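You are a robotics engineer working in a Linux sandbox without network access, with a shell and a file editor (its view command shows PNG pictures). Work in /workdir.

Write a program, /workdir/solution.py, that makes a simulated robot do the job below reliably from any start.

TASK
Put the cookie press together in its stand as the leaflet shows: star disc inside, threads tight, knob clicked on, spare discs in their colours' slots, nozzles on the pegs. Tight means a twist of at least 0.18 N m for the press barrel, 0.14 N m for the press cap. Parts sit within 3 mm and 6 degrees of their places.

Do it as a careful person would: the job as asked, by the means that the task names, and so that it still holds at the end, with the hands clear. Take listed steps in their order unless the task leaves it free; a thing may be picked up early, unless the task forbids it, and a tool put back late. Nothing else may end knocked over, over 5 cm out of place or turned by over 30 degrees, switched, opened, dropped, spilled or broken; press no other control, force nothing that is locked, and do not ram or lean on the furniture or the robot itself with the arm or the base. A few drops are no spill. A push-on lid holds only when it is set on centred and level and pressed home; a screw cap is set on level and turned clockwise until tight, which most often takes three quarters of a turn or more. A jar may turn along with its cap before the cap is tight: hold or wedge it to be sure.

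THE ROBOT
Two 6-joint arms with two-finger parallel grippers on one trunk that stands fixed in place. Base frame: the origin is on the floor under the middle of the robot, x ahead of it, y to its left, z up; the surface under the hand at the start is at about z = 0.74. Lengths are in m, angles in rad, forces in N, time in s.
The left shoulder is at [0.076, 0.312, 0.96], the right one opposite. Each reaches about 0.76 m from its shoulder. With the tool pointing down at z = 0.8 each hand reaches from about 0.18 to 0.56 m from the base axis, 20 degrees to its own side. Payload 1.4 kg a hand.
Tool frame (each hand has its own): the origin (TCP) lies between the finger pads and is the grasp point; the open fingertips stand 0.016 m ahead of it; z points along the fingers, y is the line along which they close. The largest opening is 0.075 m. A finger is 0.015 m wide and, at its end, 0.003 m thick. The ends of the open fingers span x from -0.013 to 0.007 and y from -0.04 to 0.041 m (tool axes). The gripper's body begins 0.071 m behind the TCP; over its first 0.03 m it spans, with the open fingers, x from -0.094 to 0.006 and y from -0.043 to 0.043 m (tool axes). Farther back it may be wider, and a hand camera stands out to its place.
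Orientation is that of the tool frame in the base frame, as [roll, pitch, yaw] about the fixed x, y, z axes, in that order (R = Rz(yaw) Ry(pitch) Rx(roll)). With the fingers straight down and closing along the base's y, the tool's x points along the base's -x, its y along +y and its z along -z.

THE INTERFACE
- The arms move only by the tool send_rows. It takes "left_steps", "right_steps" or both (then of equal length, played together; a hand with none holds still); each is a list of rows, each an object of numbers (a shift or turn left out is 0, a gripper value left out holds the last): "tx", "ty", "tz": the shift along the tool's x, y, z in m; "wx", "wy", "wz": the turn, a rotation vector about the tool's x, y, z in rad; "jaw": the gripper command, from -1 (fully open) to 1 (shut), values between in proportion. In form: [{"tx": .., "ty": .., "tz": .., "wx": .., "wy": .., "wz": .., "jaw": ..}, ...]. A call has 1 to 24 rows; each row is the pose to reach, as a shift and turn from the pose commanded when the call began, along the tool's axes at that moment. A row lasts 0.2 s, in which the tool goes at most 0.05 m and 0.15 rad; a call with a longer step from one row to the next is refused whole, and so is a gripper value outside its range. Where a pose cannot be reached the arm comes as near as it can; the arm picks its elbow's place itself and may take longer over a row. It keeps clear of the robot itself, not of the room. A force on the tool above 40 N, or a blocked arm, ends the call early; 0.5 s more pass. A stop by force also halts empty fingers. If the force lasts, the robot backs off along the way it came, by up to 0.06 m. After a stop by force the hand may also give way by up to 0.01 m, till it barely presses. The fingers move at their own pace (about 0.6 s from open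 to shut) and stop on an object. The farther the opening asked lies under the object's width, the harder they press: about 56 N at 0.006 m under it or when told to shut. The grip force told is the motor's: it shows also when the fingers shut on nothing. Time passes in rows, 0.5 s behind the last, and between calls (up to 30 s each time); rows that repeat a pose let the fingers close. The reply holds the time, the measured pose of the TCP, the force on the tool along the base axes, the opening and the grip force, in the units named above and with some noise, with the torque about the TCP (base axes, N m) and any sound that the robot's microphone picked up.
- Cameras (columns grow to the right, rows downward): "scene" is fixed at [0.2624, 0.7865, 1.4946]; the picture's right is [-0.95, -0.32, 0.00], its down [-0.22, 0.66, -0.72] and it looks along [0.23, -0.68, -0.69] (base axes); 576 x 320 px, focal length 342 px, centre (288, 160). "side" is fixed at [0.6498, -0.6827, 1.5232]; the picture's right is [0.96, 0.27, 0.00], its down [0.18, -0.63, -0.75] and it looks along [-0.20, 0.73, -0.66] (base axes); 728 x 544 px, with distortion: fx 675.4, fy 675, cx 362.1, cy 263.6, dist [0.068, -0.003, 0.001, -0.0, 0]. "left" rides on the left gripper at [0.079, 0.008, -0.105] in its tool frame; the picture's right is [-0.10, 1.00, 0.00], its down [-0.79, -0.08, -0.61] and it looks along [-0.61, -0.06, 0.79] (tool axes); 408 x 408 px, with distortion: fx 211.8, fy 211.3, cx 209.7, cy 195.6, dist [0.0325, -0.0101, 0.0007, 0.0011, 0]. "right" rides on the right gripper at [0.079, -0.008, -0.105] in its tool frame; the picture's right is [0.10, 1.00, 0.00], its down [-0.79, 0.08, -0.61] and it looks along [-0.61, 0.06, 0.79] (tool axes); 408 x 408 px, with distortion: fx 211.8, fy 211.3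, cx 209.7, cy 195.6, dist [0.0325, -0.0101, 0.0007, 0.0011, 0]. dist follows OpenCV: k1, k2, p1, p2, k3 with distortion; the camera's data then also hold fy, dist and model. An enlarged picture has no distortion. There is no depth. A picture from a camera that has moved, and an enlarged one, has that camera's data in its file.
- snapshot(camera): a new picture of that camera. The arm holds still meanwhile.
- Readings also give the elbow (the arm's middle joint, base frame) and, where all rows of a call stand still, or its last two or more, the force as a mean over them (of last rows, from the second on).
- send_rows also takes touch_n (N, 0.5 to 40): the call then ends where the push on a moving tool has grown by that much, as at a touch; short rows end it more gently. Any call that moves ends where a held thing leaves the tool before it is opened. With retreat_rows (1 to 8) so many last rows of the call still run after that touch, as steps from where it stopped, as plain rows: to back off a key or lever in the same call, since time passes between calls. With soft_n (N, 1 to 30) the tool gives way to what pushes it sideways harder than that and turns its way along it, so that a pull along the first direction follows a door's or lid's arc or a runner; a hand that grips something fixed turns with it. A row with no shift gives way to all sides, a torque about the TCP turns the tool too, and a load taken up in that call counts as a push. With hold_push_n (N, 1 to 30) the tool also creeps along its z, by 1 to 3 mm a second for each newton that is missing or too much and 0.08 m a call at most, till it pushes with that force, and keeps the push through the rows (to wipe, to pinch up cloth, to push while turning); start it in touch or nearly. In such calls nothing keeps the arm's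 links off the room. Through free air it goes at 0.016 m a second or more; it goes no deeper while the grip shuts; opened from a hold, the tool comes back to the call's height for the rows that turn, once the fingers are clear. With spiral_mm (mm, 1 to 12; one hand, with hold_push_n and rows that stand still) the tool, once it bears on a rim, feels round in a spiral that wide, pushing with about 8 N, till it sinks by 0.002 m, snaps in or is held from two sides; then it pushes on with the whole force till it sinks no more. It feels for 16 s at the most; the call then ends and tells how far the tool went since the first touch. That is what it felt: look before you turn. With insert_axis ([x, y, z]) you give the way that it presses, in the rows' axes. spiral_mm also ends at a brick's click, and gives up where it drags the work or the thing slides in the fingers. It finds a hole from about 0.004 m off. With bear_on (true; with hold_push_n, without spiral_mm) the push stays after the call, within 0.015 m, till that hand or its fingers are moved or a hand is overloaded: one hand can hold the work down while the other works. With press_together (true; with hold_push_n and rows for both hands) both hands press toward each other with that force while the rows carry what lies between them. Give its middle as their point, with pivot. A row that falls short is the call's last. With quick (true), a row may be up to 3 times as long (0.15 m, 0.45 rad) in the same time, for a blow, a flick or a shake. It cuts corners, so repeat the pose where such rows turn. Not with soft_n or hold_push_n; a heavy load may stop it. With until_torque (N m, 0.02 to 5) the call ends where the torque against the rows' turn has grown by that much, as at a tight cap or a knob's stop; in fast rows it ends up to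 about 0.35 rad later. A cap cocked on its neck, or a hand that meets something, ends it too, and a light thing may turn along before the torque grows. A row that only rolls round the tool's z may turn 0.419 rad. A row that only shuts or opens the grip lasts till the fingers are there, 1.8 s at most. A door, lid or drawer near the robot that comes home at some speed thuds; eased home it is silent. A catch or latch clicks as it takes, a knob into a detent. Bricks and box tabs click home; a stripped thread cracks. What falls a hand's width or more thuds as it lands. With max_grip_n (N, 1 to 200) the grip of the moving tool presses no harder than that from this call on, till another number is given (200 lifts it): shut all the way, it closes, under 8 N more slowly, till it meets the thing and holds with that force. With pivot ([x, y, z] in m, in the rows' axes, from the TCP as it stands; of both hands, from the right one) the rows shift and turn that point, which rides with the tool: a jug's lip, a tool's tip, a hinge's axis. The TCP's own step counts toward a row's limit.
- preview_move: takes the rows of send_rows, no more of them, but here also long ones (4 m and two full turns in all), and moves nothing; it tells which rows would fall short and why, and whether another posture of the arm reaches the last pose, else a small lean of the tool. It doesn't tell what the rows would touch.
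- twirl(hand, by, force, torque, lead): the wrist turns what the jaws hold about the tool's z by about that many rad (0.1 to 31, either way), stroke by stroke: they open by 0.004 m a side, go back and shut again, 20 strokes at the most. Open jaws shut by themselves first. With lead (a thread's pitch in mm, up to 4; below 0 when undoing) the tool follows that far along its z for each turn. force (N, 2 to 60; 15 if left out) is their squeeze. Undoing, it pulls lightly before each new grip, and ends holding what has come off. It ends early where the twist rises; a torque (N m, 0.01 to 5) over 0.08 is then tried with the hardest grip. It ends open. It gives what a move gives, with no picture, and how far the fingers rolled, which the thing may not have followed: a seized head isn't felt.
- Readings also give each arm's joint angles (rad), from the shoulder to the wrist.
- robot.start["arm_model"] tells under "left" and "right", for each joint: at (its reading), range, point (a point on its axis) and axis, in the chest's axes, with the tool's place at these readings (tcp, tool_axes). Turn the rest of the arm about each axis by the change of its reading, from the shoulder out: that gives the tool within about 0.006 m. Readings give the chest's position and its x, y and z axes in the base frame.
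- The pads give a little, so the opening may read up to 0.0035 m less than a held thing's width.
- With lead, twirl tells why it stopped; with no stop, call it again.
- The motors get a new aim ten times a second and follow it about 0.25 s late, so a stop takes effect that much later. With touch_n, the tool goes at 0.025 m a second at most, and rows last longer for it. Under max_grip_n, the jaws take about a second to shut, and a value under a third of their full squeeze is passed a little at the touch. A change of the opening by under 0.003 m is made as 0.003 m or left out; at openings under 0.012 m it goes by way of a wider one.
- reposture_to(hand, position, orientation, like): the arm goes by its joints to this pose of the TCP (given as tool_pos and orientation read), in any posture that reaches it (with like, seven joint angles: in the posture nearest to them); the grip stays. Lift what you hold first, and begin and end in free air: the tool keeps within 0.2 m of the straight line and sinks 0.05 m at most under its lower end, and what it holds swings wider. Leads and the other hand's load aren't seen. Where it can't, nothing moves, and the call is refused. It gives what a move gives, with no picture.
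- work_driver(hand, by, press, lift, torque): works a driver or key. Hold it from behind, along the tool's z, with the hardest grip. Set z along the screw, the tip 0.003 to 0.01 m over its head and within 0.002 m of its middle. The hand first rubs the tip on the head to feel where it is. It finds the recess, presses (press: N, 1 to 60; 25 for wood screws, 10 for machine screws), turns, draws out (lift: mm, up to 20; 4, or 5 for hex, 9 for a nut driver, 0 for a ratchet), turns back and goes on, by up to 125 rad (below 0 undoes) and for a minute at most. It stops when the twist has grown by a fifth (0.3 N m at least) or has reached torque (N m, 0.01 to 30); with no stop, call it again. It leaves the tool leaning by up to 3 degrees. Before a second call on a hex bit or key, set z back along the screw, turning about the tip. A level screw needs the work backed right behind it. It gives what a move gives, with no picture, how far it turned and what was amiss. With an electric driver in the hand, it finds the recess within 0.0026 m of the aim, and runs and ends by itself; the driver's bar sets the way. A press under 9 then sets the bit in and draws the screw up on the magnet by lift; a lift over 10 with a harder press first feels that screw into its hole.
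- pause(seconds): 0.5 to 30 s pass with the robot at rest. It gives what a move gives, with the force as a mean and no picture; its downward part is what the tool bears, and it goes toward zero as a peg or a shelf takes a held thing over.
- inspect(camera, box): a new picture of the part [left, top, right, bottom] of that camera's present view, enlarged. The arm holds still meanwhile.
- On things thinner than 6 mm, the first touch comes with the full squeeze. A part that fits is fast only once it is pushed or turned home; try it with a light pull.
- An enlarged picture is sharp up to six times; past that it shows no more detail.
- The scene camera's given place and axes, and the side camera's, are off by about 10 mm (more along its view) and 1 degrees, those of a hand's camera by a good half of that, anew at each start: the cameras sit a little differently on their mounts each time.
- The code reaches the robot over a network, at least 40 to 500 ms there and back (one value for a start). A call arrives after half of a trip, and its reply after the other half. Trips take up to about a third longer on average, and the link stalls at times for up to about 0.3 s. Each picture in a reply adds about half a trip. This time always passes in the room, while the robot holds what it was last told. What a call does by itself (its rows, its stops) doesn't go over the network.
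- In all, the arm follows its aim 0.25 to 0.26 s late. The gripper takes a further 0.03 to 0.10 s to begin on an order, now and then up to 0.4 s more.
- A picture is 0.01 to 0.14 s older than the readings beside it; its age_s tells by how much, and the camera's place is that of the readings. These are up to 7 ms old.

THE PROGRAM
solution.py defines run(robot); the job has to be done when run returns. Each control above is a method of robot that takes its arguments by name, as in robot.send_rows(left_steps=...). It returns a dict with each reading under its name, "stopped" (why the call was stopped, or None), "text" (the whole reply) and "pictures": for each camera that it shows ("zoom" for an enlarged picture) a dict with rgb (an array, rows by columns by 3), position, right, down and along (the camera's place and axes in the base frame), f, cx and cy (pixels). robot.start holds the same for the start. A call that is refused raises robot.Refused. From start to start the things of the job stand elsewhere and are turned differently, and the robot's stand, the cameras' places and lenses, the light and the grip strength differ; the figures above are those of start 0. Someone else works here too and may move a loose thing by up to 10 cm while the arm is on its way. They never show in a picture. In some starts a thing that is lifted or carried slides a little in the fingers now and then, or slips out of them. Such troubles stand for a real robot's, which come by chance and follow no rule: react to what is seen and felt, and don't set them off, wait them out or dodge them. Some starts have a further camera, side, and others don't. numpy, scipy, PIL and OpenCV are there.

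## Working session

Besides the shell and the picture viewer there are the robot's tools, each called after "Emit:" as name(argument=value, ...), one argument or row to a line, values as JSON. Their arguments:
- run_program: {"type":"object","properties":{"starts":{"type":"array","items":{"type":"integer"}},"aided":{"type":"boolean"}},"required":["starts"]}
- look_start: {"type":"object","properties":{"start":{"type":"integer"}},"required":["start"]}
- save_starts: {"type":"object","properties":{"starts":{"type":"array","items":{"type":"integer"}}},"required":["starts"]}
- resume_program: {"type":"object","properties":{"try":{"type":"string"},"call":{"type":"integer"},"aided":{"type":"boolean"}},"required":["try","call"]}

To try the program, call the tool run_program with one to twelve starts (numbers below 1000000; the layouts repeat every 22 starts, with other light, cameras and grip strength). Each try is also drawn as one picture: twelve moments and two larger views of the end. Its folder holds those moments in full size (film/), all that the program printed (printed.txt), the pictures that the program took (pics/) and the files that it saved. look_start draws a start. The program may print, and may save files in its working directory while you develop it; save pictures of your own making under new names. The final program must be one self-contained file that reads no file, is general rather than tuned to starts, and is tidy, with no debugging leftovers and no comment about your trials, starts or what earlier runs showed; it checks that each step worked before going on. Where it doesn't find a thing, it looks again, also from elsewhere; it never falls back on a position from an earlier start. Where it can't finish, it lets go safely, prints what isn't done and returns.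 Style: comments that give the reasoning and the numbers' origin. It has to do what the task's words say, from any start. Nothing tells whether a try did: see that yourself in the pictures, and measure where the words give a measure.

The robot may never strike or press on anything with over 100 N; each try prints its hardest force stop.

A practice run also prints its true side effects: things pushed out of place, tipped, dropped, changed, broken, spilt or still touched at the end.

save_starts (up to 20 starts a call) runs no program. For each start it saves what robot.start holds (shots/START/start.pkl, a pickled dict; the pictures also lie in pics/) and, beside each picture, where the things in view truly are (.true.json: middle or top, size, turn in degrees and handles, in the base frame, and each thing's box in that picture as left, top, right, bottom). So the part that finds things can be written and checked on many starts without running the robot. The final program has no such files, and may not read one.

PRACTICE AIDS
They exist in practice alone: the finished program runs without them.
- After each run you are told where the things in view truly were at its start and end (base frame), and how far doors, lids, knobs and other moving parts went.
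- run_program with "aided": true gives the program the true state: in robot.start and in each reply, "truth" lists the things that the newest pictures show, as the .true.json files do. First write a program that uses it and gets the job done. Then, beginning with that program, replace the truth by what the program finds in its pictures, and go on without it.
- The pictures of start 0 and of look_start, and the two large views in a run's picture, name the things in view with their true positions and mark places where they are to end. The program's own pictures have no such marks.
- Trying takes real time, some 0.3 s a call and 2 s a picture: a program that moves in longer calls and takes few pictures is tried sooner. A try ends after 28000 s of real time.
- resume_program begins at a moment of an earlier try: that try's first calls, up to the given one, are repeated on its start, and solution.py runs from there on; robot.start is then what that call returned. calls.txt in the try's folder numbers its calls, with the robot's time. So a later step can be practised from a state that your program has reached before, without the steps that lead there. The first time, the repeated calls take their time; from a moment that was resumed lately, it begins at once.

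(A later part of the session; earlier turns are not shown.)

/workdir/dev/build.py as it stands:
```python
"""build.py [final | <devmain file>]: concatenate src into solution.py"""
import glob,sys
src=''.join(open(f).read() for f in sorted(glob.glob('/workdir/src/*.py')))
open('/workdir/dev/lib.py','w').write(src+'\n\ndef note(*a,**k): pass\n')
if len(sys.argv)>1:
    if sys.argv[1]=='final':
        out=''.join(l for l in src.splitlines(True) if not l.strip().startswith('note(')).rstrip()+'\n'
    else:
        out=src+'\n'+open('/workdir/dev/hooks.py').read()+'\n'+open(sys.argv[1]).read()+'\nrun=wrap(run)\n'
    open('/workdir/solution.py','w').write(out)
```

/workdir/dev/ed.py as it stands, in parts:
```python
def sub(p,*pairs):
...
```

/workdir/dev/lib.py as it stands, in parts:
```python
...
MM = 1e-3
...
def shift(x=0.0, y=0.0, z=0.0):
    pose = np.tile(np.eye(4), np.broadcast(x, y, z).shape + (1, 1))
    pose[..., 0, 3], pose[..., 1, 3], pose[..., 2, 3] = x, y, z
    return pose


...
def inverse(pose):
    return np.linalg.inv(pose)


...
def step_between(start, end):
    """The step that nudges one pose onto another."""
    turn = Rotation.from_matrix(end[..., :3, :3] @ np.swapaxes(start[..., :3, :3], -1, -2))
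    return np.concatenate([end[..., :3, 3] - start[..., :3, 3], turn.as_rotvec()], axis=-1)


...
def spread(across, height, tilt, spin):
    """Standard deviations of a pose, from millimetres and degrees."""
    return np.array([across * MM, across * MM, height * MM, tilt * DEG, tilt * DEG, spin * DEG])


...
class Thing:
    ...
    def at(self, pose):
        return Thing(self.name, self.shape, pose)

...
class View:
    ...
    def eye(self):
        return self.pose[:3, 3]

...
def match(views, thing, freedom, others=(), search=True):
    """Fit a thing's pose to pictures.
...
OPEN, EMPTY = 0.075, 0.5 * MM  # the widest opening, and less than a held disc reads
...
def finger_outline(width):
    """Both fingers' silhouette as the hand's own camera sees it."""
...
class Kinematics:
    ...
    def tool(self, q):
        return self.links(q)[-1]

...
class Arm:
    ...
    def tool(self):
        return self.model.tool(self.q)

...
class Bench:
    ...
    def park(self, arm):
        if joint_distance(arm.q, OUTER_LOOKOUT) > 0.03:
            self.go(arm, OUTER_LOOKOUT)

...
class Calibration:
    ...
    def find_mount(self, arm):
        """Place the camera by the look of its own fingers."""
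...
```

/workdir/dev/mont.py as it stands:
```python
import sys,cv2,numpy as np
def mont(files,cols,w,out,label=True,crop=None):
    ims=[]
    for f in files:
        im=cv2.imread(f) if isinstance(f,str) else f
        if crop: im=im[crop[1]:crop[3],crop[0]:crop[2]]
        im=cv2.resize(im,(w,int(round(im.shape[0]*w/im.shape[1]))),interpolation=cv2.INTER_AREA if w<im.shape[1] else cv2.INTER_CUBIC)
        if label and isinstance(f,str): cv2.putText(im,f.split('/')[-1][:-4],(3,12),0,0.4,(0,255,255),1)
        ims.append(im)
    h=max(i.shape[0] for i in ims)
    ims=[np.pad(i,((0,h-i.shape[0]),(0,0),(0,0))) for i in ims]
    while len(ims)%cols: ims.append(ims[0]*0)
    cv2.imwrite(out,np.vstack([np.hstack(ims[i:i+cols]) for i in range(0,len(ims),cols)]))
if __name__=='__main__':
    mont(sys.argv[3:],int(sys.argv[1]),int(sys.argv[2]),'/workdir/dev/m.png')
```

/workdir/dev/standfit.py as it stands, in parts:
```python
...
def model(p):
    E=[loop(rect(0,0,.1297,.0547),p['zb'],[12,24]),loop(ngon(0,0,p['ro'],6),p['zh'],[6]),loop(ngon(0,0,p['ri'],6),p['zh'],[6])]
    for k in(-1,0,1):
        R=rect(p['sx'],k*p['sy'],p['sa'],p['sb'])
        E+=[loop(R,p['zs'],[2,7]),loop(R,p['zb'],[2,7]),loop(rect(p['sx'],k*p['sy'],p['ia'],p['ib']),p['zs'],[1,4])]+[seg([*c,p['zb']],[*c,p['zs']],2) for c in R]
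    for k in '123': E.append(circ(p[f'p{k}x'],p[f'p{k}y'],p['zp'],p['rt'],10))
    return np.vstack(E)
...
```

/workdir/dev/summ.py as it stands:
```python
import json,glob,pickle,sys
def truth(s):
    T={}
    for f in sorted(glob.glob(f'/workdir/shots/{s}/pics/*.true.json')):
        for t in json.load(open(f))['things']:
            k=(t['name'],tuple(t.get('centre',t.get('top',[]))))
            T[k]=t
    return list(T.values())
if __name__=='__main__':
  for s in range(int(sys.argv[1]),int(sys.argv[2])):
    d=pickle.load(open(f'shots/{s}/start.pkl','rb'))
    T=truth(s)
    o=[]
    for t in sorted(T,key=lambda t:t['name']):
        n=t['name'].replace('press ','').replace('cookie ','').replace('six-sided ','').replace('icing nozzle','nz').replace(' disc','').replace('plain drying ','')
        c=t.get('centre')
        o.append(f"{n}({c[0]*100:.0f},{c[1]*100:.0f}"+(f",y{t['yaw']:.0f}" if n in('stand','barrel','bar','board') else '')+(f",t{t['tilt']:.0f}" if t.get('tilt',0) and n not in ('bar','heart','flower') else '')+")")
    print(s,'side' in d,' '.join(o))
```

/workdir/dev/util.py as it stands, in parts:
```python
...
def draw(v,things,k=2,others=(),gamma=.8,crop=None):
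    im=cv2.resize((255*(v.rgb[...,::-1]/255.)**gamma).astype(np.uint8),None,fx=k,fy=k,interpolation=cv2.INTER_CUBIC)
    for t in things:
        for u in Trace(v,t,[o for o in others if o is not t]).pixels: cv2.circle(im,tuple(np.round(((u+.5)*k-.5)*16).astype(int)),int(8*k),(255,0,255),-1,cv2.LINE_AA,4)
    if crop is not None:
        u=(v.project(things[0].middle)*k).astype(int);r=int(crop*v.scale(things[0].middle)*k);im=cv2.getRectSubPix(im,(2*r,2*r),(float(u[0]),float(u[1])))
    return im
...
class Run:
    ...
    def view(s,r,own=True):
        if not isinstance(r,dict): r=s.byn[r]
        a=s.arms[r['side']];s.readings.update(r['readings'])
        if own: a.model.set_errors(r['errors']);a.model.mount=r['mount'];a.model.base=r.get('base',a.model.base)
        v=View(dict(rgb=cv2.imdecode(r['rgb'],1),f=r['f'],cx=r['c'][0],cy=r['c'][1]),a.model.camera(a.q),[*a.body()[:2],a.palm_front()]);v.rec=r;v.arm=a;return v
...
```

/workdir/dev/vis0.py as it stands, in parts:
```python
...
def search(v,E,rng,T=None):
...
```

```bash
cd /workdir; cat src/20_vision.py; grep -h "mount" runs/04*/log.txt | head -120 | cut -c1-130
```

```text
# --------------------------------------------------------------------------
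# Matching shapes to pictures. The metal parts mirror the wood, so their
# colours say little; their edges, with their directions, say a lot.
# --------------------------------------------------------------------------

DIRECTIONS = 12  # edge directions told apart in the coarse search


class View:
    """An enlarged (so undistorted) picture, with the camera's pose."""

    def __init__(self, picture, pose, blockers=()):
        self.rgb = np.ascontiguousarray(picture["rgb"], np.uint8)
        self.focal = picture["f"]
        self.centre = np.array([picture["cx"], picture["cy"]]) - 0.5  # to array indices
        self.size = np.array(self.rgb.shape[1::-1])
        self.pose = pose
        self.blockers = list(blockers)  # the robot's links at that moment

    @property
    def eye(self):
        return self.pose[:3, 3]

    @cached_property
    def tones(self):
        """Log colours: a step in them is a contrast, whatever the light."""
        return np.log(cv2.GaussianBlur(self.rgb.astype(np.float32), (0, 0), 0.8) + 25)

    @cached_property
    def slopes(self):
        """Gradient of the channel that changes most, and the grain's share of it."""
        tones = cv2.GaussianBlur(self.tones, (0, 0), 0.7)
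        gx, gy = (cv2.Sobel(tones, -1, *order) / 8 for order in ((1, 0), (0, 1)))
        best = (gx ** 2 + gy ** 2).argmax(2)[..., None]
        gx, gy = (np.take_along_axis(g, best, 2)[..., 0] for g in (gx, gy))
        return gx, gy, max(float(np.median(np.hypot(gx, gy))), 0.003)

    @cached_property
    def edge_distances(self):
        """For each direction, the distance in half pixels to the next such edge."""
        gx, gy, grain = self.slopes
        scaled = [(g / grain * 100).clip(-30000, 30000).astype(np.int16) for g in (gx, gy)]
        edges = cv2.Canny(*scaled, 250, 450, L2gradient=True) > 0
        sector = np.arctan2(gx, -gy) / np.pi * DIRECTIONS
        maps = []
        for k in range(DIRECTIONS):
            off = np.abs((sector - k + DIRECTIONS / 2) % DIRECTIONS - DIRECTIONS / 2)
            maps.append(cv2.distanceTransform(np.uint8(~(edges & (off < 1.2))), cv2.DIST_L2, 3))
        return np.uint8(2 * np.minimum(maps, 127) + 0.5)

    def project(self, points):
        local = (points - self.eye) @ self.pose[:3, :3]
        return local[..., :2] / np.maximum(local[..., 2:], 1e-3) * self.focal + self.centre

    def ray(self, pixels):
        flat = (np.asarray(pixels, float) - self.centre) / self.focal
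        return rotate(self.pose, np.concatenate([flat, np.ones_like(flat[..., :1])], axis=-1))

    def drop(self, pixels, height):
        """Where the rays through pixels reach a height."""
        ray = self.ray(pixels)
        return self.eye + ray * (height - self.eye[2]) / np.minimum(ray[..., 2:], -1e-3)

    def frames(self, points, border=3):
        pixels = self.project(points)
        return ((pixels > border) & (pixels < self.size - 1 - border)).all(-1)

    def shows(self, points, things=()):
        shown = self.frames(points)
        for thing in (*things, *self.blockers):
            if shown.any():
                shown[shown] = ~thing.hides(self.eye, points[shown])
        return shown

    def scale(self, point):
        """Pixels per metre at a point."""
        return self.focal / max((point - self.eye) @ self.pose[:3, 2], 0.02)

    def sample(self, pixels):
        pixels = pixels.astype(np.float32)
        return cv2.remap(self.tones, pixels[..., 0], pixels[..., 1], cv2.INTER_LINEAR,
                         borderMode=cv2.BORDER_REPLICATE)

    def colours(self, points):
        return np.exp(self.sample(self.project(points)[None])[0]) - 25

    def nearness(self, pixels, sectors, reach):
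        """1 on an edge of the right direction, falling to 0 at `reach` pixels."""
        x = (pixels[..., 0] + 0.5).astype(np.int32).clip(0, self.size[0] - 1)
        y = (pixels[..., 1] + 0.5).astype(np.int32).clip(0, self.size[1] - 1)
        return (1 - (self.edge_distances[sectors, y, x] / np.float32(2 * reach)) ** 2).clip(0)


def stitch(tiles):
    """One view from overlapping ones of the same camera pose, their exposures evened out."""
    focal = tiles[0].focal
    centre = np.max([view.centre * focal / view.focal for view in tiles], axis=0) - 8
    extent = np.max([(view.size - view.centre) * focal / view.focal for view in tiles], axis=0) - 8
    size = (centre + extent).astype(int)
    total, weights = np.zeros((*size[::-1], 3), np.float32), np.full((*size[::-1], 1), 1e-9, np.float32)
    gains = []
    for view in tiles:
        warp = np.c_[np.eye(2), -view.centre] * focal / view.focal + np.c_[np.zeros((2, 2)), centre]
        rgb = cv2.warpAffine(np.float32(view.rgb), warp, size, borderMode=cv2.BORDER_REPLICATE)
        weight = cv2.warpAffine(np.float32(np.outer(*map(np.bartlett, view.size[::-1]))), warp, size)[..., None]
        shared = ((weight > 1e-3) & (weights > 1e-3))[..., 0]
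        gains.append(np.median((total[shared] / weights[shared] + 1) / (rgb[shared] + 1), 0) if gains else np.ones(3))
        total += rgb * weight * np.float32(gains[-1])
        weights += weight
    rgb = (total / weights / np.median(gains, axis=0)).clip(0, 255)
    picture = {"rgb": rgb, "f": focal, "cx": centre[0] + 0.5, "cy": centre[1] + 0.5}
    return View(picture, tiles[0].pose, tiles[0].blockers)


class Trace:
    """The visible edges of a thing in one view, and how they move with it."""

    def __init__(self, view, thing, others=()):
        points, along = thing.shape.outline(carry(inverse(thing.pose), view.eye))
        points, along = carry(thing.pose, points), rotate(thing.pose, along)
        shown = view.shows(points, [thing, *others])
        points, along = points[shown], along[shown]
        self.view, self.count, self.points = view, len(points), points
        self.share = shown.mean() if len(shown) else 0.0
        self.scale = view.scale(thing.middle)
        self.pixels = view.project(points)
        self.along = unit(view.project(points + 1e-5 * along) - self.pixels)
        self.across = self.along[:, ::-1] * (1, -1)
        angles = np.arctan2(self.along[:, 1], self.along[:, 0])
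        self.sectors = np.round(angles / np.pi * DIRECTIONS).astype(int) % DIRECTIONS
        moves = [*np.eye(3), *(np.cross(axis, points - thing.middle) for axis in np.eye(3))]
        self.rates = np.stack([(view.project(points + 1e-6 * move) - self.pixels) * 1e6 for move in moves], -1)

    def offsets(self, reach):
        """Pixels across each edge to the likeliest step in the picture, or NaN."""
        steps = np.arange(-np.ceil(reach) - 1.5, np.ceil(reach) + 1.6, 0.5)
        line = self.pixels[:, None] + self.across[:, None] * steps[:, None]
        before, on, after = (self.view.sample(line + k * self.along[:, None]) for k in (-1.5, 0, 1.5))
        tones = (before + on + after) / 3
        slope = np.linalg.norm(tones[:, 3:] - tones[:, :-3], axis=2) / 1.5
        sideways = np.linalg.norm((after - before)[:, 1:-2] + (after - before)[:, 2:-1], axis=2) / 6
        steps = steps[2:-3] + 0.25
        left, peak, right = slope[:, :-2], slope[:, 1:-1], slope[:, 2:]
        is_edge = (peak > left) & (peak >= right) & (peak > 3 * self.view.slopes[2])
        is_edge &= sideways[:, 1:-1] < 0.6 * peak
        merit = is_edge * np.minimum(peak, 0.1) ** 0.5 * np.exp(-1.4 * (steps / reach) ** 2)
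        rows, best = np.arange(self.count), merit.argmax(1)
        left, peak, right = left[rows, best], peak[rows, best], right[rows, best]
        found = steps[best] + 0.25 * (left - right) / np.minimum(left - 2 * peak + right, -1e-9)
        return np.where(merit[rows, best] > 0, found, np.nan)


@dataclass
class Match:
    thing: Thing
    score: float  # share of the visible edge points that lie on an edge
    count: int  # visible edge points
    information: np.ndarray  # inverse covariance of a step about the middle


def displaced(thing, step):
    """The thing shifted, and turned about its middle."""
    middle = shift(*thing.shape.middle)
    return thing.at(nudge(thing.pose @ middle, step) @ inverse(middle))


def traces_of(views, thing, others):
    return [trace for trace in (Trace(view, thing, others) for view in views) if trace.count >= 6]


def rough_step(traces, freedom, rounds):
    """Shrinking random search for the step that lays the edges on the picture's."""
    random = np.random.default_rng(0)
    rates = [(trace.rates @ freedom).astype(np.float32) for trace in traces]
    sway = [np.sqrt((rate ** 2).sum((1, 2)).mean()) for rate in rates]  # pixels
    best, cover = np.zeros((1, freedom.shape[1])), np.eye(freedom.shape[1]) * 1.3
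    for k in range(rounds):
        steps = best[random.integers(len(best), size=1200)] + random.normal(size=(1200, len(cover))) @ cover
        steps = np.vstack([best, steps]).astype(np.float32)
        merit = 0
        for trace, rate, pixels in zip(traces, rates, sway):
            moved = trace.pixels.astype(np.float32) + np.tensordot(steps, rate, (1, 2))
            merit = merit + trace.view.nearness(moved, trace.sectors, max(2.5, pixels * 0.6 ** (k + 1))).sum(1)
        merit = merit / sum(trace.count for trace in traces) - 0.004 * dot(steps, steps)
        best = steps[np.argsort(-merit)[:30]]
        cover = 0.6 * np.linalg.cholesky(np.cov(best.T) + 1e-4 * np.eye(len(cover))).T
    return best[:5].mean(0)


def match(views, thing, freedom, others=(), search=True):
    """Fit a thing's pose to pictures.

    `freedom` holds the standard deviations of the pose, or in its columns the
    steps, one standard deviation long, by which the thing may be off.
    """
    freedom = np.diag(freedom) if np.ndim(freedom) == 1 else freedom
    step = np.zeros(freedom.shape[1])
    nothing = Match(thing, 0.0, 0, np.zeros((6, 6)))
    if search:
        traces = traces_of(views, thing, others)
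        if not traces:
            return nothing
        step = rough_step(traces, freedom, 6).astype(float)
    for reach in (6, 4, 2.5, 2):
        traces = traces_of(views, displaced(thing, freedom @ step), others)
        if not traces:
            return nothing
        # The shapes are good to about 0.25 mm, edges are found to 0.6 pixels.
        blur = [np.hypot(0.6, 0.25 * MM * trace.scale) for trace in traces]
        offsets = np.concatenate([t.offsets(reach * max(1, b)) / b for t, b in zip(traces, blur)])
        rates = np.vstack([np.einsum("ni,nij->nj", t.across, t.rates) / b for t, b in zip(traces, blur)])
        found = np.isfinite(offsets)
        offsets, rates, start = offsets[found], rates[found], step
        lever = rates @ freedom
        for width in reach * np.array([0.8, 0.6, 0.45, 0.45, 0.45]):
            misfit = offsets - lever @ (step - start)
            # Neighbours along an edge err together, so four count as one.
            weight = 0.25 / (1 + (misfit / width) ** 2) ** 2
            normal = lever.T * weight @ lever + np.eye(len(step))
            step = step + np.linalg.solve(normal, lever.T @ (weight * misfit) - step)
    score = np.exp(-0.25 * misfit ** 2).sum() / len(found)
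    return Match(displaced(thing, freedom @ step), score, len(found), rates.T * weight @ rates)


[1 0s] mount left 0.7416 [-0.8 -3.1 -8.5 -0.1 0. 0.1]
[4 3s] mount right 0.7671 [ 5.5 4.3 -9.4 0.2 0. -0.2]
[1 0s] mount left 0.8153 [-13.8 -3.3 6.7 -0. 0. -0. ]
[4 3s] mount right 0.7665 [-1.4 -1.2 -2.4 -0. 0.1 0. ]
[1 0s] mount left 0.8199 [-4.6 -1.5 7.8 0. -0. -0. ]
[4 3s] mount right 0.7937 [-9.5 5.9 4.5 -0.1 -0. 0.1]
[1 0s] mount left 0.8058 [ 8.2 -0.9 -8.6 -0.2 0. 0.2]
[4 4s] mount right 0.7493 [-3.7 -5.4 -0.3 0.4 -0.1 -0.2]
[1 0s] mount left 0.7925 [ 6.1 -3.2 -5.9 0.1 0. -0. ]
[4 3s] mount right 0.7875 [ 4. -2.8 -3.7 -0. 0. 0. ]
[1 0s] mount left 0.773 [ 4.5 -1.2 -5.1 -0.2 -0. 0.2]
[4 3s] mount right 0.7343 [ 3.2 2.5 -6.7 0.3 -0.1 -0.2]
[1 0s] mount left 0.7761 [ 1.2 -5.3 -8.5 -0. 0.1 0.1]
[4 4s] mount right 0.7236 [ 5.1 -0.7 -10.7 0.2 -0.1 -0.1]
[1 0s] mount left 0.7812 [ 2.9 2.4 -1.8 0.2 -0. -0.2]
[4 3s] mount right 0.8203 [ 0.4 -2.5 -2.8 -0. -0. 0.1]
[1 0s] mount left 0.8153 [-13.8 -3.3 6.7 -0. 0. -0. ]
[4 3s] mount right 0.7685 [-1.4 -1.2 -2.3 -0. 0.1 0. ]
[1 0s] mount left 0.7803 [ 2.1 -1.3 -7.2 0.1 -0. 0. ]
[4 3s] mount right 0.7897 [-1.5 2.3 -3.8 0.4 -0.2 -0.3]
[1 0s] mount left 0.775 [-3.3 -6.7 -3.4 0.3 0. -0.1]
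[4 4s] mount right 0.7964 [10.4 -4.8 -9.1 0.1 0.1 -0.1]
[1 0s] mount left 0.7937 [-1.1 -1.5 2. 0.1 0. -0.1]
[4 3s] mount right 0.793 [ 4. -4.1 -4.8 -0.2 0.1 0.1]
[1 0s] mount left 0.815 [-4.9 4.7 8.7 0.1 -0. -0.1]
[4 3s] mount right 0.7764 [-0.6 5.3 2.1 -0. 0. 0. ]
[1 0s] mount left 0.8106 [ 0.4 1.5 -0.4 0.2 0. -0.1]
[4 3s] mount right 0.7546 [-4.3 -2. -2.6 -0.3 -0.1 0.1]
[1 0s] mount left 0.7776 [-5.4 -7.8 8.2 -0.1 -0.1 0.1]
[4 3s] mount right 0.8018 [-2.7 2.5 3. 0. 0.1 -0.1]
[1 0s] mount left 0.8183 [ 2.7 -3.3 -1.5 0.2 -0.1 -0. ]
[4 4s] mount right 0.79 [-7.5 -0.6 10.7 -0.1 -0. 0. ]
[1 0s] mount left 0.7772 [-5.4 -7.8 8.2 -0.1 -0.1 0.1]
[4 3s] mount right 0.8013 [-2.7 2.5 3. 0. 0.1 -0.1]
[1 0s] mount left 0.7691 [ 4.9 -3.9 -12.5 0.3 0. -0.2]
[4 3s] mount right 0.7763 [ 4.4 0.7 -6.5 0.1 0. -0.1]
[1 0s] mount left 0.7779 [ 0.2 -0.5 -2.2 0.2 -0. -0.1]
[4 3s] mount right 0.8275 [-6.2 -1.5 8.9 -0. -0. 0.1]
[1 0s] mount left 0.8128 [-14.1 -4.4 6.4 0.1 0. -0.1]
[4 4s] mount right 0.7952 [-5. 1.4 1.1 -0.2 -0. 0.1]
[1 0s] mount left 0.7967 [ 8. 4. -3.2 0.2 0. -0.2]
[4 4s] mount right 0.7534 [ -0.5 -11.8 -1.9 0.1 0. -0. ]
[1 0s] mount left 0.8016 [-0.3 -4.6 3.6 0. -0. 0. ]
[4 3s] mount right 0.7913 [ 8. -0.5 -7.9 -0.2 -0.1 0.1]
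[1 0s] mount left 0.8224 [-3. 5.7 3.9 0. -0. -0. ]
[4 3s] mount right 0.7814 [-10. 9.9 -6.1 -0.5 -0.1 0.2]
[1 0s] mount left 0.7613 [ 9.7 1.6 -5.8 -0. -0.1 0.1]
[4 3s] mount right 0.7629 [-9.2 4. 1.9 -0.2 0. 0.1]
[1 0s] mount left 0.7569 [ 5.3 1.3 -8.4 0.1 -0. -0. ]
[4 3s] mount right 0.7483 [ 3.5 -5.7 -4.4 0.4 -0.2 -0.2]
[1 0s] mount left 0.808 [ 0.8 5.5 -1.7 0. -0. 0. ]
[4 4s] mount right 0.7808 [ 11.7 1.1 -11.4 -0.3 -0. 0.2]
[1 0s] mount left 0.7974 [-4.9 0. 4.1 0.1 0.1 -0. ]
[4 3s] mount right 0.7537 [ 7.9 -7.4 -7.7 0. 0. 0. ]
[1 0s] mount left 0.7996 [-0.6 6.5 -1.4 0.1 -0. -0.1]
[4 4s] mount right 0.8156 [-3.6 -0.6 4.7 -0.1 -0. 0. ]
[1 0s] mount left 0.8243 [ 0. 5.3 3.6 0. -0.1 -0.1]
[4 3s] mount right 0.7537 [ 6.8 -2.1 -8.8 -0.1 0. 0. ]
[1 0s] mount left 0.7922 [ 5.6 3.2 -4.5 0.3 0. -0.3]
[4 3s] mount right 0.798 [ 3.5 4.8 -3.2 0.1 0. -0.1]
[1 0s] mount left 0.8053 [ 15.7 3.7 -12.1 0.1 -0.1 -0. ]
[4 4s] mount right 0.8102 [-1. -1. 6.6 0. -0. 0. ]
[1 0s] mount left 0.8113 [ 3.2 2.2 -3. 0.1 0. -0.1]
[4 3s] mount right 0.7959 [ 3.3 0.4 -8. -0. 0.1 -0.1]
[1 0s] mount left 0.7996 [-0.6 6.5 -1.4 0.1 -0. -0.1]
[4 4s] mount right 0.8166 [-3.6 -0.6 4.7 -0.1 -0. 0. ]
[1 0s] mount left 0.8231 [ 0. 5.3 3.6 0. -0.1 -0.1]
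[4 3s] mount right 0.7534 [ 6.8 -2.1 -8.8 -0.1 0. 0. ]
[1 0s] mount left 0.7954 [-5.5 -4.3 4.9 0.3 -0.1 -0.1]
[4 3s] mount right 0.7537 [-0.1 -3. -8. -0.2 -0. 0.1]
[1 0s] mount left 0.8 [-10.8 2.5 3.2 0.4 -0. -0.2]
[4 4s] mount right 0.8092 [ 6.5 1.9 -11.2 0. -0.1 -0. ]
[1 0s] mount left 0.819 [-3.2 -4.4 3.2 0.3 -0.1 -0.2]
[4 3s] mount right 0.7819 [ 4.2 -0.2 -6. 0.2 -0. -0.2]
[1 0s] mount left 0.7916 [-2.1 0.2 0.8 0.3 0. -0.2]
[4 3s] mount right 0.7877 [-6.1 0.9 0.3 0. 0. 0. ]
[1 0s] mount left 0.4779 [ 7.5 -1.7 0.1 0. -0.1 0. ]
[4 3s] mount right 0.8143 [ 6.1 1.1 3.1 0. 0. -0.1]
[1 0s] mount left 0.7371 [-0.7 -3.7 -9.4 0.2 -0.1 -0. ]
[4 4s] mount right 0.8026 [ 2.1 -6.3 -4.2 0.3 -0. -0.1]
```

```bash
cd /workdir/dev; cat > t70.py <<'EOF'
from util import *
r=Run((48,152))
v=r.view(1); arm=v.arm; v.blockers=[]
fingers = Thing("fingers", finger_outline(arm.width), arm.tool)
ims=[]
res=[]
for d in [(0,0,0)]+list(itertools.product((-10,10),(-7,7),(-10,10))):
    f=match([v], fingers.at(arm.tool@shift(*np.array(d)*MM)), spread(5,5,.5,.5))
    print(d,round(f.score,3),step_between(np.eye(4), inverse(arm.tool) @ f.thing.pose) / spread(1, 1, 1, 1))
    res.append(f)
best=max(res,key=lambda f:f.score)
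ims=[draw(v,[res[0].thing],1),draw(v,[best.thing],1)]
cv2.imwrite('m.png',np.hstack(ims))
EOF
OPENBLAS_NUM_THREADS=1 python3 t70.py
```

```text
(0, 0, 0) 0.476 [ 7.389 -1.749 -0.063  0.071 -0.087  0.016]
(-10, -7, -10) 0.452 [ 7.535 -1.951 -0.857  0.032 -0.023 -0.069]
(-10, -7, 10) 0.387 [ 1.755  0.215  9.213 -0.019  0.036 -0.028]
(-10, 7, -10) 0.468 [ 7.421 -1.847 -0.639  0.097 -0.054 -0.036]
(-10, 7, 10) 0.396 [ 1.715  0.266  9.393 -0.031 -0.001  0.034]
(10, -7, -10) 0.79 [ 14.238  -4.304 -11.317  -0.019   0.044  -0.012]
(10, -7, 10) 0.766 [ 14.228  -4.303 -11.001   0.064   0.003  -0.034]
(10, 7, -10) 0.791 [ 14.237  -4.274 -11.333   0.005   0.039   0.032]
(10, 7, 10) 0.472 [ 7.599 -1.65   0.887 -0.09   0.105  0.121]
```

View /workdir/dev/m.png

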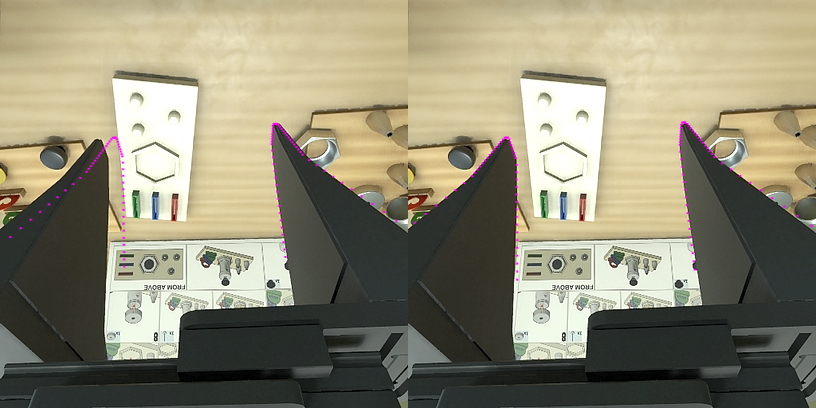

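```bash
cd /workdir/dev; cat ed.py; cat > e22.py <<'EOF'
from ed import sub
sub('45', '''        """Place the camera by the look of its own fingers."""
''','''        """Place the camera by the look of its own fingers. Returns whether both were plain to see."""
''',
'''        found = match([view], fingers, spread(5, 5, 0.5, 0.5))
''','''        # It may be off by over a finger's width, and then a single guess fits just one finger.
        guesses = (fingers.at(arm.tool @ shift(*way)) for way in itertools.product((-0.01, 0, 0.01), repeat=3))
        found = max((match([view], guess, spread(5, 5, 0.5, 0.5)) for guess in guesses), key=lambda one: one.score)
''',
'''        if found.score > 0.55:
            arm.model.mount = inverse(arm.model.skew) @ inverse(found.thing.pose) @ view.pose
''','''        if found.score > 0.55:
            arm.model.mount = inverse(arm.model.skew) @ inverse(found.thing.pose) @ view.pose
        return found.score > 0.55
''',
'''            if not self.sightings[arm] and arm.width > OPEN / 2:
                self.find_mount(arm)
            self.bench.park(arm)
''','''            placed = self.sightings[arm] or self.find_mount(arm)
            self.bench.park(arm)
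            if not placed:  # now the fingers have another background
                self.find_mount(arm)
''')
EOF
python3 e22.py; cat > t71.py <<'EOF'
from util import *
import re
from multiprocessing import Pool
def one(d):
    m=re.search(r'(\d+)_start(\d+)',d); 
    try: r=Run((int(m[1]),int(m[2])))
    except Exception as e: return ''
    out=[]
    for n in (1,4):
        if n not in r.byn: continue
        v=r.view(n); arm=v.arm; v.blockers=[]
        fingers = Thing("fingers", finger_outline(arm.width), arm.tool)
        old=match([v], fingers, spread(5,5,.5,.5))
        t=time.time()
        guesses = (fingers.at(arm.tool @ shift(*way)) for way in itertools.product((-0.01, 0, 0.01), repeat=3))
        f = max((match([v], guess, spread(5, 5, 0.5, 0.5)) for guess in guesses), key=lambda one: one.score)
        out.append(f"{m[0]} {old.score:.2f} {f.score:.2f} {np.round(step_between(np.eye(4), inverse(old.thing.pose) @ f.thing.pose) / spread(1, 1, 1, 1),1)} {time.time()-t:.1f}s")
    return ' | '.join(out)
with Pool(4) as p:
    for o in p.map(one,sorted(glob.glob('/workdir/runs/04[78]_start*'))): print(o)
EOF
OPENBLAS_NUM_THREADS=1 python3 t71.py
```

```text
def sub(p,*pairs):
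    p='/workdir/src/'+p if not p.startswith('/') else p
    import glob;p=glob.glob(p+'*')[0];s=open(p).read()
    for a,b in zip(pairs[::2],pairs[1::2]):
        if isinstance(a,tuple):
            i=s.index(a[0]);j=s.index(a[1],i+1) if a[1] else len(s);s=s[:i]+b+s[j:]
        else:
            assert s.count(a)==1,(p,s.count(a),a);s=s.replace(a,b)
    open(p,'w').write(s)
047_start140 0.77 0.77 [ 0.   0.  -0.2  0.  -0.   0. ] 0.9s | 047_start140 0.74 0.76 [-0.3 -0.2  1.1  0.2  0.1 -0.1] 0.8s
047_start141 0.80 0.82 [ 0.1  0.  -0.   0.   0.   0. ] 0.8s | 047_start141 0.78 0.82 [ 0.  -0.  -0.3  0.  -0.  -0.1] 0.8s
047_start142 0.80 0.83 [ 0.2  0.1 -1.1 -0.  -0.1  0. ] 0.7s | 047_start142 0.75 0.80 [ 0.1  0.  -0.4  0.  -0.1  0.1] 0.8s
047_start143 0.80 0.82 [ 0.1 -0.  -0.6 -0.  -0.1 -0. ] 0.8s | 047_start143 0.82 0.82 [-0.1 -0.   0.1 -0.  -0.  -0. ] 0.8s
047_start144 0.82 0.83 [-0.1  0.1  0.2 -0.  -0.   0.1] 0.8s | 047_start144 0.75 0.76 [ 0.  -0.  -0.1 -0.  -0.  -0. ] 1.0s
047_start145 0.79 0.82 [ 0.1  0.1 -0.4 -0.  -0.1  0.1] 0.8s | 047_start145 0.80 0.82 [-0.  -0.  -0.3 -0.  -0.1 -0. ] 0.9s
047_start146 0.81 0.82 [ 0.1  0.  -0.2 -0.  -0.   0. ] 0.8s | 047_start146 0.81 0.82 [-0.1 -0.1  0.2  0.  -0.  -0.1] 0.9s
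047_start147 0.81 0.83 [ 0.1  0.  -0.5 -0.  -0.  -0. ] 0.7s | 047_start147 0.78 0.81 [ 0.1  0.  -0.4 -0.  -0.   0. ] 0.4s
048_start143 0.80 0.82 [ 0.1 -0.  -0.6 -0.  -0.1 -0. ] 0.8s | 048_start143 0.82 0.82 [-0.1  0.   0.1 -0.  -0.  -0. ] 0.8s
048_start144 0.82 0.82 [ 0. -0.  0. -0.  0. -0.] 0.8s | 048_start144 0.75 0.76 [ 0.  -0.  -0.1 -0.  -0.  -0. ] 0.7s
048_start148 0.80 0.80 [-0.1 -0.1  0.5  0.   0.  -0. ] 0.7s | 048_start148 0.75 0.76 [-0.1  0.   0.1 -0.   0.  -0. ] 0.7s
048_start149 0.80 0.81 [-0.1 -0.   0.1  0.  -0.  -0. ] 0.8s | 048_start149 0.80 0.83 [ 0.1  0.  -0.3  0.  -0.   0.1] 0.8s
048_start150 0.82 0.83 [-0.  0.  0.  0. -0.  0.] 0.8s | 048_start150 0.78 0.83 [ 0.1  0.  -0.5 -0.  -0.1  0. ] 0.4s
048_start151 0.79 0.81 [ 0.   0.  -0.2 -0.  -0.  -0. ] 0.8s | 048_start151 0.79 0.80 [ 0.  -0.  -0.2  0.  -0.  -0.1] 0.7s
048_start152 0.48 0.79 [  6.8  -2.6 -11.3  -0.1   0.1  -0. ] 0.6s | 048_start152 0.81 0.82 [-0.1 -0.   0.1 -0.  -0.  -0.1] 0.4s
048_start155 0.74 0.74 [-0.   0.  -0.1  0.  -0.1  0. ] 0.6s | 048_start155 0.80 0.82 [-0.  -0.  -0.4 -0.1  0.   0. ] 0.4s
```

```bash
cd /workdir; grep -n "plan\|SETBACK\|INSERTED\|checkpoint" runs/048_start148/log.txt | cut -c1-210 | head -60
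```

```text
50:[116 225s] plan red disc 2 R2/180 (0.62,0.06,t90)
68:[136 246s] plan red disc 2 L47/68 (0.62,0.06,t90)
87:[161 282s] plan red disc 2 R2/180 (0.62,0.06,t90)
107:[186 314s] plan red disc 2 L47/68 (0.62,0.06,t90)
126:[210 344s] plan red disc 2 R2/180 (0.62,0.06,t90)
144:[233 374s] plan red disc 2 L47/68 (0.62,0.06,t90)
164:[258 407s] plan red disc 1 (0.62,0.06,t90)
209:[310 480s] SETBACK red disc the red disc does not go in [<FrameSummary file solution.py, line 2487 in run>, <FrameSummary file solution.py, line 2429 in fit>, <FrameSummary file solution.py, line 2412 in in
215:[351 524s] plan red disc 2 R2/180 (0.62,0.06,t90)
234:[376 561s] plan red disc 2 L47/68 (0.62,0.06,t90)
254:[401 592s] plan red disc 2 R2/180 (0.62,0.06,t90)
273:[425 624s] plan red disc 2 L47/68 (0.62,0.06,t90)
292:[449 656s] plan red disc 2 R2/180 (0.62,0.06,t90)
311:[473 688s] plan red disc 2 L47/68 (0.62,0.06,t90)
333:[500 724s] plan red disc 1 (0.62,0.06,t90)
370:[544 790s] SETBACK red disc the red disc does not go in [<FrameSummary file solution.py, line 2487 in run>, <FrameSummary file solution.py, line 2429 in fit>, <FrameSummary file solution.py, line 2412 in in
376:[585 835s] plan red disc 1 (0.62,0.06,t90)
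417:[630 895s] SETBACK red disc the red disc does not go in [<FrameSummary file solution.py, line 2487 in run>, <FrameSummary file solution.py, line 2429 in fit>, <FrameSummary file solution.py, line 2412 in in
423:[671 940s] plan red disc 2 R2/180 (0.62,0.06,t90)
441:[695 976s] plan red disc 2 L47/68 (0.62,0.06,t90)
460:[719 1007s] plan red disc 2 R2/180 (0.62,0.06,t90)
478:[742 1037s] plan red disc 2 L47/68 (0.62,0.06,t90)
498:[767 1070s] plan red disc 1 (0.62,0.06,t90)
543:[818 1143s] SETBACK red disc the red disc does not go in [<FrameSummary file solution.py, line 2487 in run>, <FrameSummary file solution.py, line 2429 in fit>, <FrameSummary file solution.py, line 2412 in i
549:[859 1188s] plan red disc 2 R2/180 (0.62,0.06,t90)
568:[884 1225s] plan red disc 2 L47/68 (0.62,0.06,t90)
586:[907 1255s] plan red disc 2 R2/180 (0.62,0.06,t90)
605:[931 1286s] plan red disc 2 L47/68 (0.62,0.06,t90)
624:[955 1319s] plan red disc 1 (0.62,0.06,t90)
664:[1002 1388s] SETBACK red disc the red disc does not go in [<FrameSummary file solution.py, line 2487 in run>, <FrameSummary file solution.py, line 2429 in fit>, <FrameSummary file solution.py, line 2412 in 
670:[1043 1433s] plan red disc 1 (0.62,0.06,t90)
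708:[1086 1492s] SETBACK red disc the red disc does not go in [<FrameSummary file solution.py, line 2487 in run>, <FrameSummary file solution.py, line 2429 in fit>, <FrameSummary file solution.py, line 2412 in 
746:[1156 1603s] plan blue disc 2 R2/180 (0.62,0.02,t90)
765:[1176 1625s] plan blue disc 1 (0.62,0.02,t90)
810:[1230 1677s] INSERTED blue disc [-0.8 -2. -0.4 6.9 -0.2 -0. ] flower [0.544, -0.333, 0.774] y76 t90 | stand [0.531, 0.03, 0.756] y-2 t0
811:[1230 1677s] SETBACK blue disc the blue disc does not sit right [<FrameSummary file solution.py, line 2487 in run>, <FrameSummary file solution.py, line 2439 in fit>]
842:[1306 1823s] plan blue disc 2 L2/180 (0.62,0.03,t90)
864:[1330 1851s] plan blue disc 1 (0.62,0.03,t90)
906:[1385 1898s] INSERTED blue disc [ 0.3 0.2 -0.3 0.4 -0. -0.3] flower [0.544, -0.333, 0.774] y76 t90 | stand [0.531, 0.03, 0.756] y-2 t0
908:[1386 1901s] plan green disc 2 R2/180 (0.62,-0.01,t90)
926:[1406 1924s] plan green disc 1 (0.62,-0.01,t90)
975:[1463 1980s] INSERTED green disc [-0.1 -1.1 -0.5 2.5 -0.1 0.5] bar disc [0.505, -0.324, 0.773] y76 t90 | stand [0.531, 0.03, 0.756] y-2 t0
977:[1464 1982s] plan first nozzle 2 L25/15 (0.47,0.01,t0)
994:[1483 2007s] plan first nozzle 1 (0.47,0.01,t0)
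1027:[1523 2048s] INSERTED first nozzle [-0.3 -0.7 0.4 0.6 -0.1 0. ] nozzle [0.433, 0.385, 0.771] y60 t2 | nozzle [0.616, 0.21, 0.771] y-147 t0 | nozzle [0.637, 0.273, 0.771] y97 t0 | stand [0.531, 0.03, 0.756]
1029:[1524 2051s] plan second nozzle 2 L25/30 (0.43,0.01,t0)
1047:[1544 2074s] plan second nozzle 1 (0.43,0.01,t0)
1080:[1583 2112s] INSERTED second nozzle [-0.9 0.3 0.3 0.2 -0. 0. ] nozzle [0.433, 0.385, 0.771] y60 t2 | nozzle [0.616, 0.21, 0.771] y-147 t0 | nozzle [0.637, 0.273, 0.771] y97 t0 | stand [0.531, 0.03, 0.756] 
1082:[1584 2115s] plan third nozzle 2 L25/30 (0.45,0.06,t0)
1100:[1604 2139s] plan third nozzle 1 (0.45,0.06,t0)
1126:[1635 2168s] INSERTED third nozzle [-1. 0.6 0.5 0.4 0.3 0. ] nozzle [0.433, 0.385, 0.771] y60 t2 | nozzle [0.616, 0.21, 0.771] y-147 t0 | nozzle [0.637, 0.273, 0.771] y97 t0 | stand [0.531, 0.03, 0.756] y-
1128:[1636 2171s] plan ring 2 L58/22 (0.53,0.03,t0)
1146:[1656 2192s] plan ring 1 (0.53,0.03,t0)
1169:[1684 2219s] INSERTED ring [-1.1 0.3 0.3 0.1 0.3 0.2] ring [0.458, 0.223, 0.76] y-105 t0 | stand [0.531, 0.03, 0.756] y-2 t0
1171:[1685 2222s] plan star disc 2 R47/30 (0.53,0.03,t0)
1188:[1704 2244s] plan star disc 1 (0.53,0.03,t0)
1213:[1726 2266s] INSERTED star disc [-0.6 -0.3 -0.2 -0.2 0.1 -0. ] star disc [0.417, -0.305, 0.761] y96 t0 | stand [0.531, 0.03, 0.756] y-2 t0
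1217:[1735 2291s] plan barrel 2 L48/-45 (0.53,0.03,t0)
1238:[1766 2349s] SETBACK barrel the barrel's arrow is not to be seen [<FrameSummary file solution.py, line 2398 in insert>, <FrameSummary file solution.py, line 2362 in bring>, <FrameSummary file solution.py, 
1246:[1815 2423s] SETBACK barrel the barrel's arrow is not to be seen [<FrameSummary file solution.py, line 2398 in insert>, <FrameSummary file solution.py, line 2362 in bring>, <FrameSummary file solution.py, 
```

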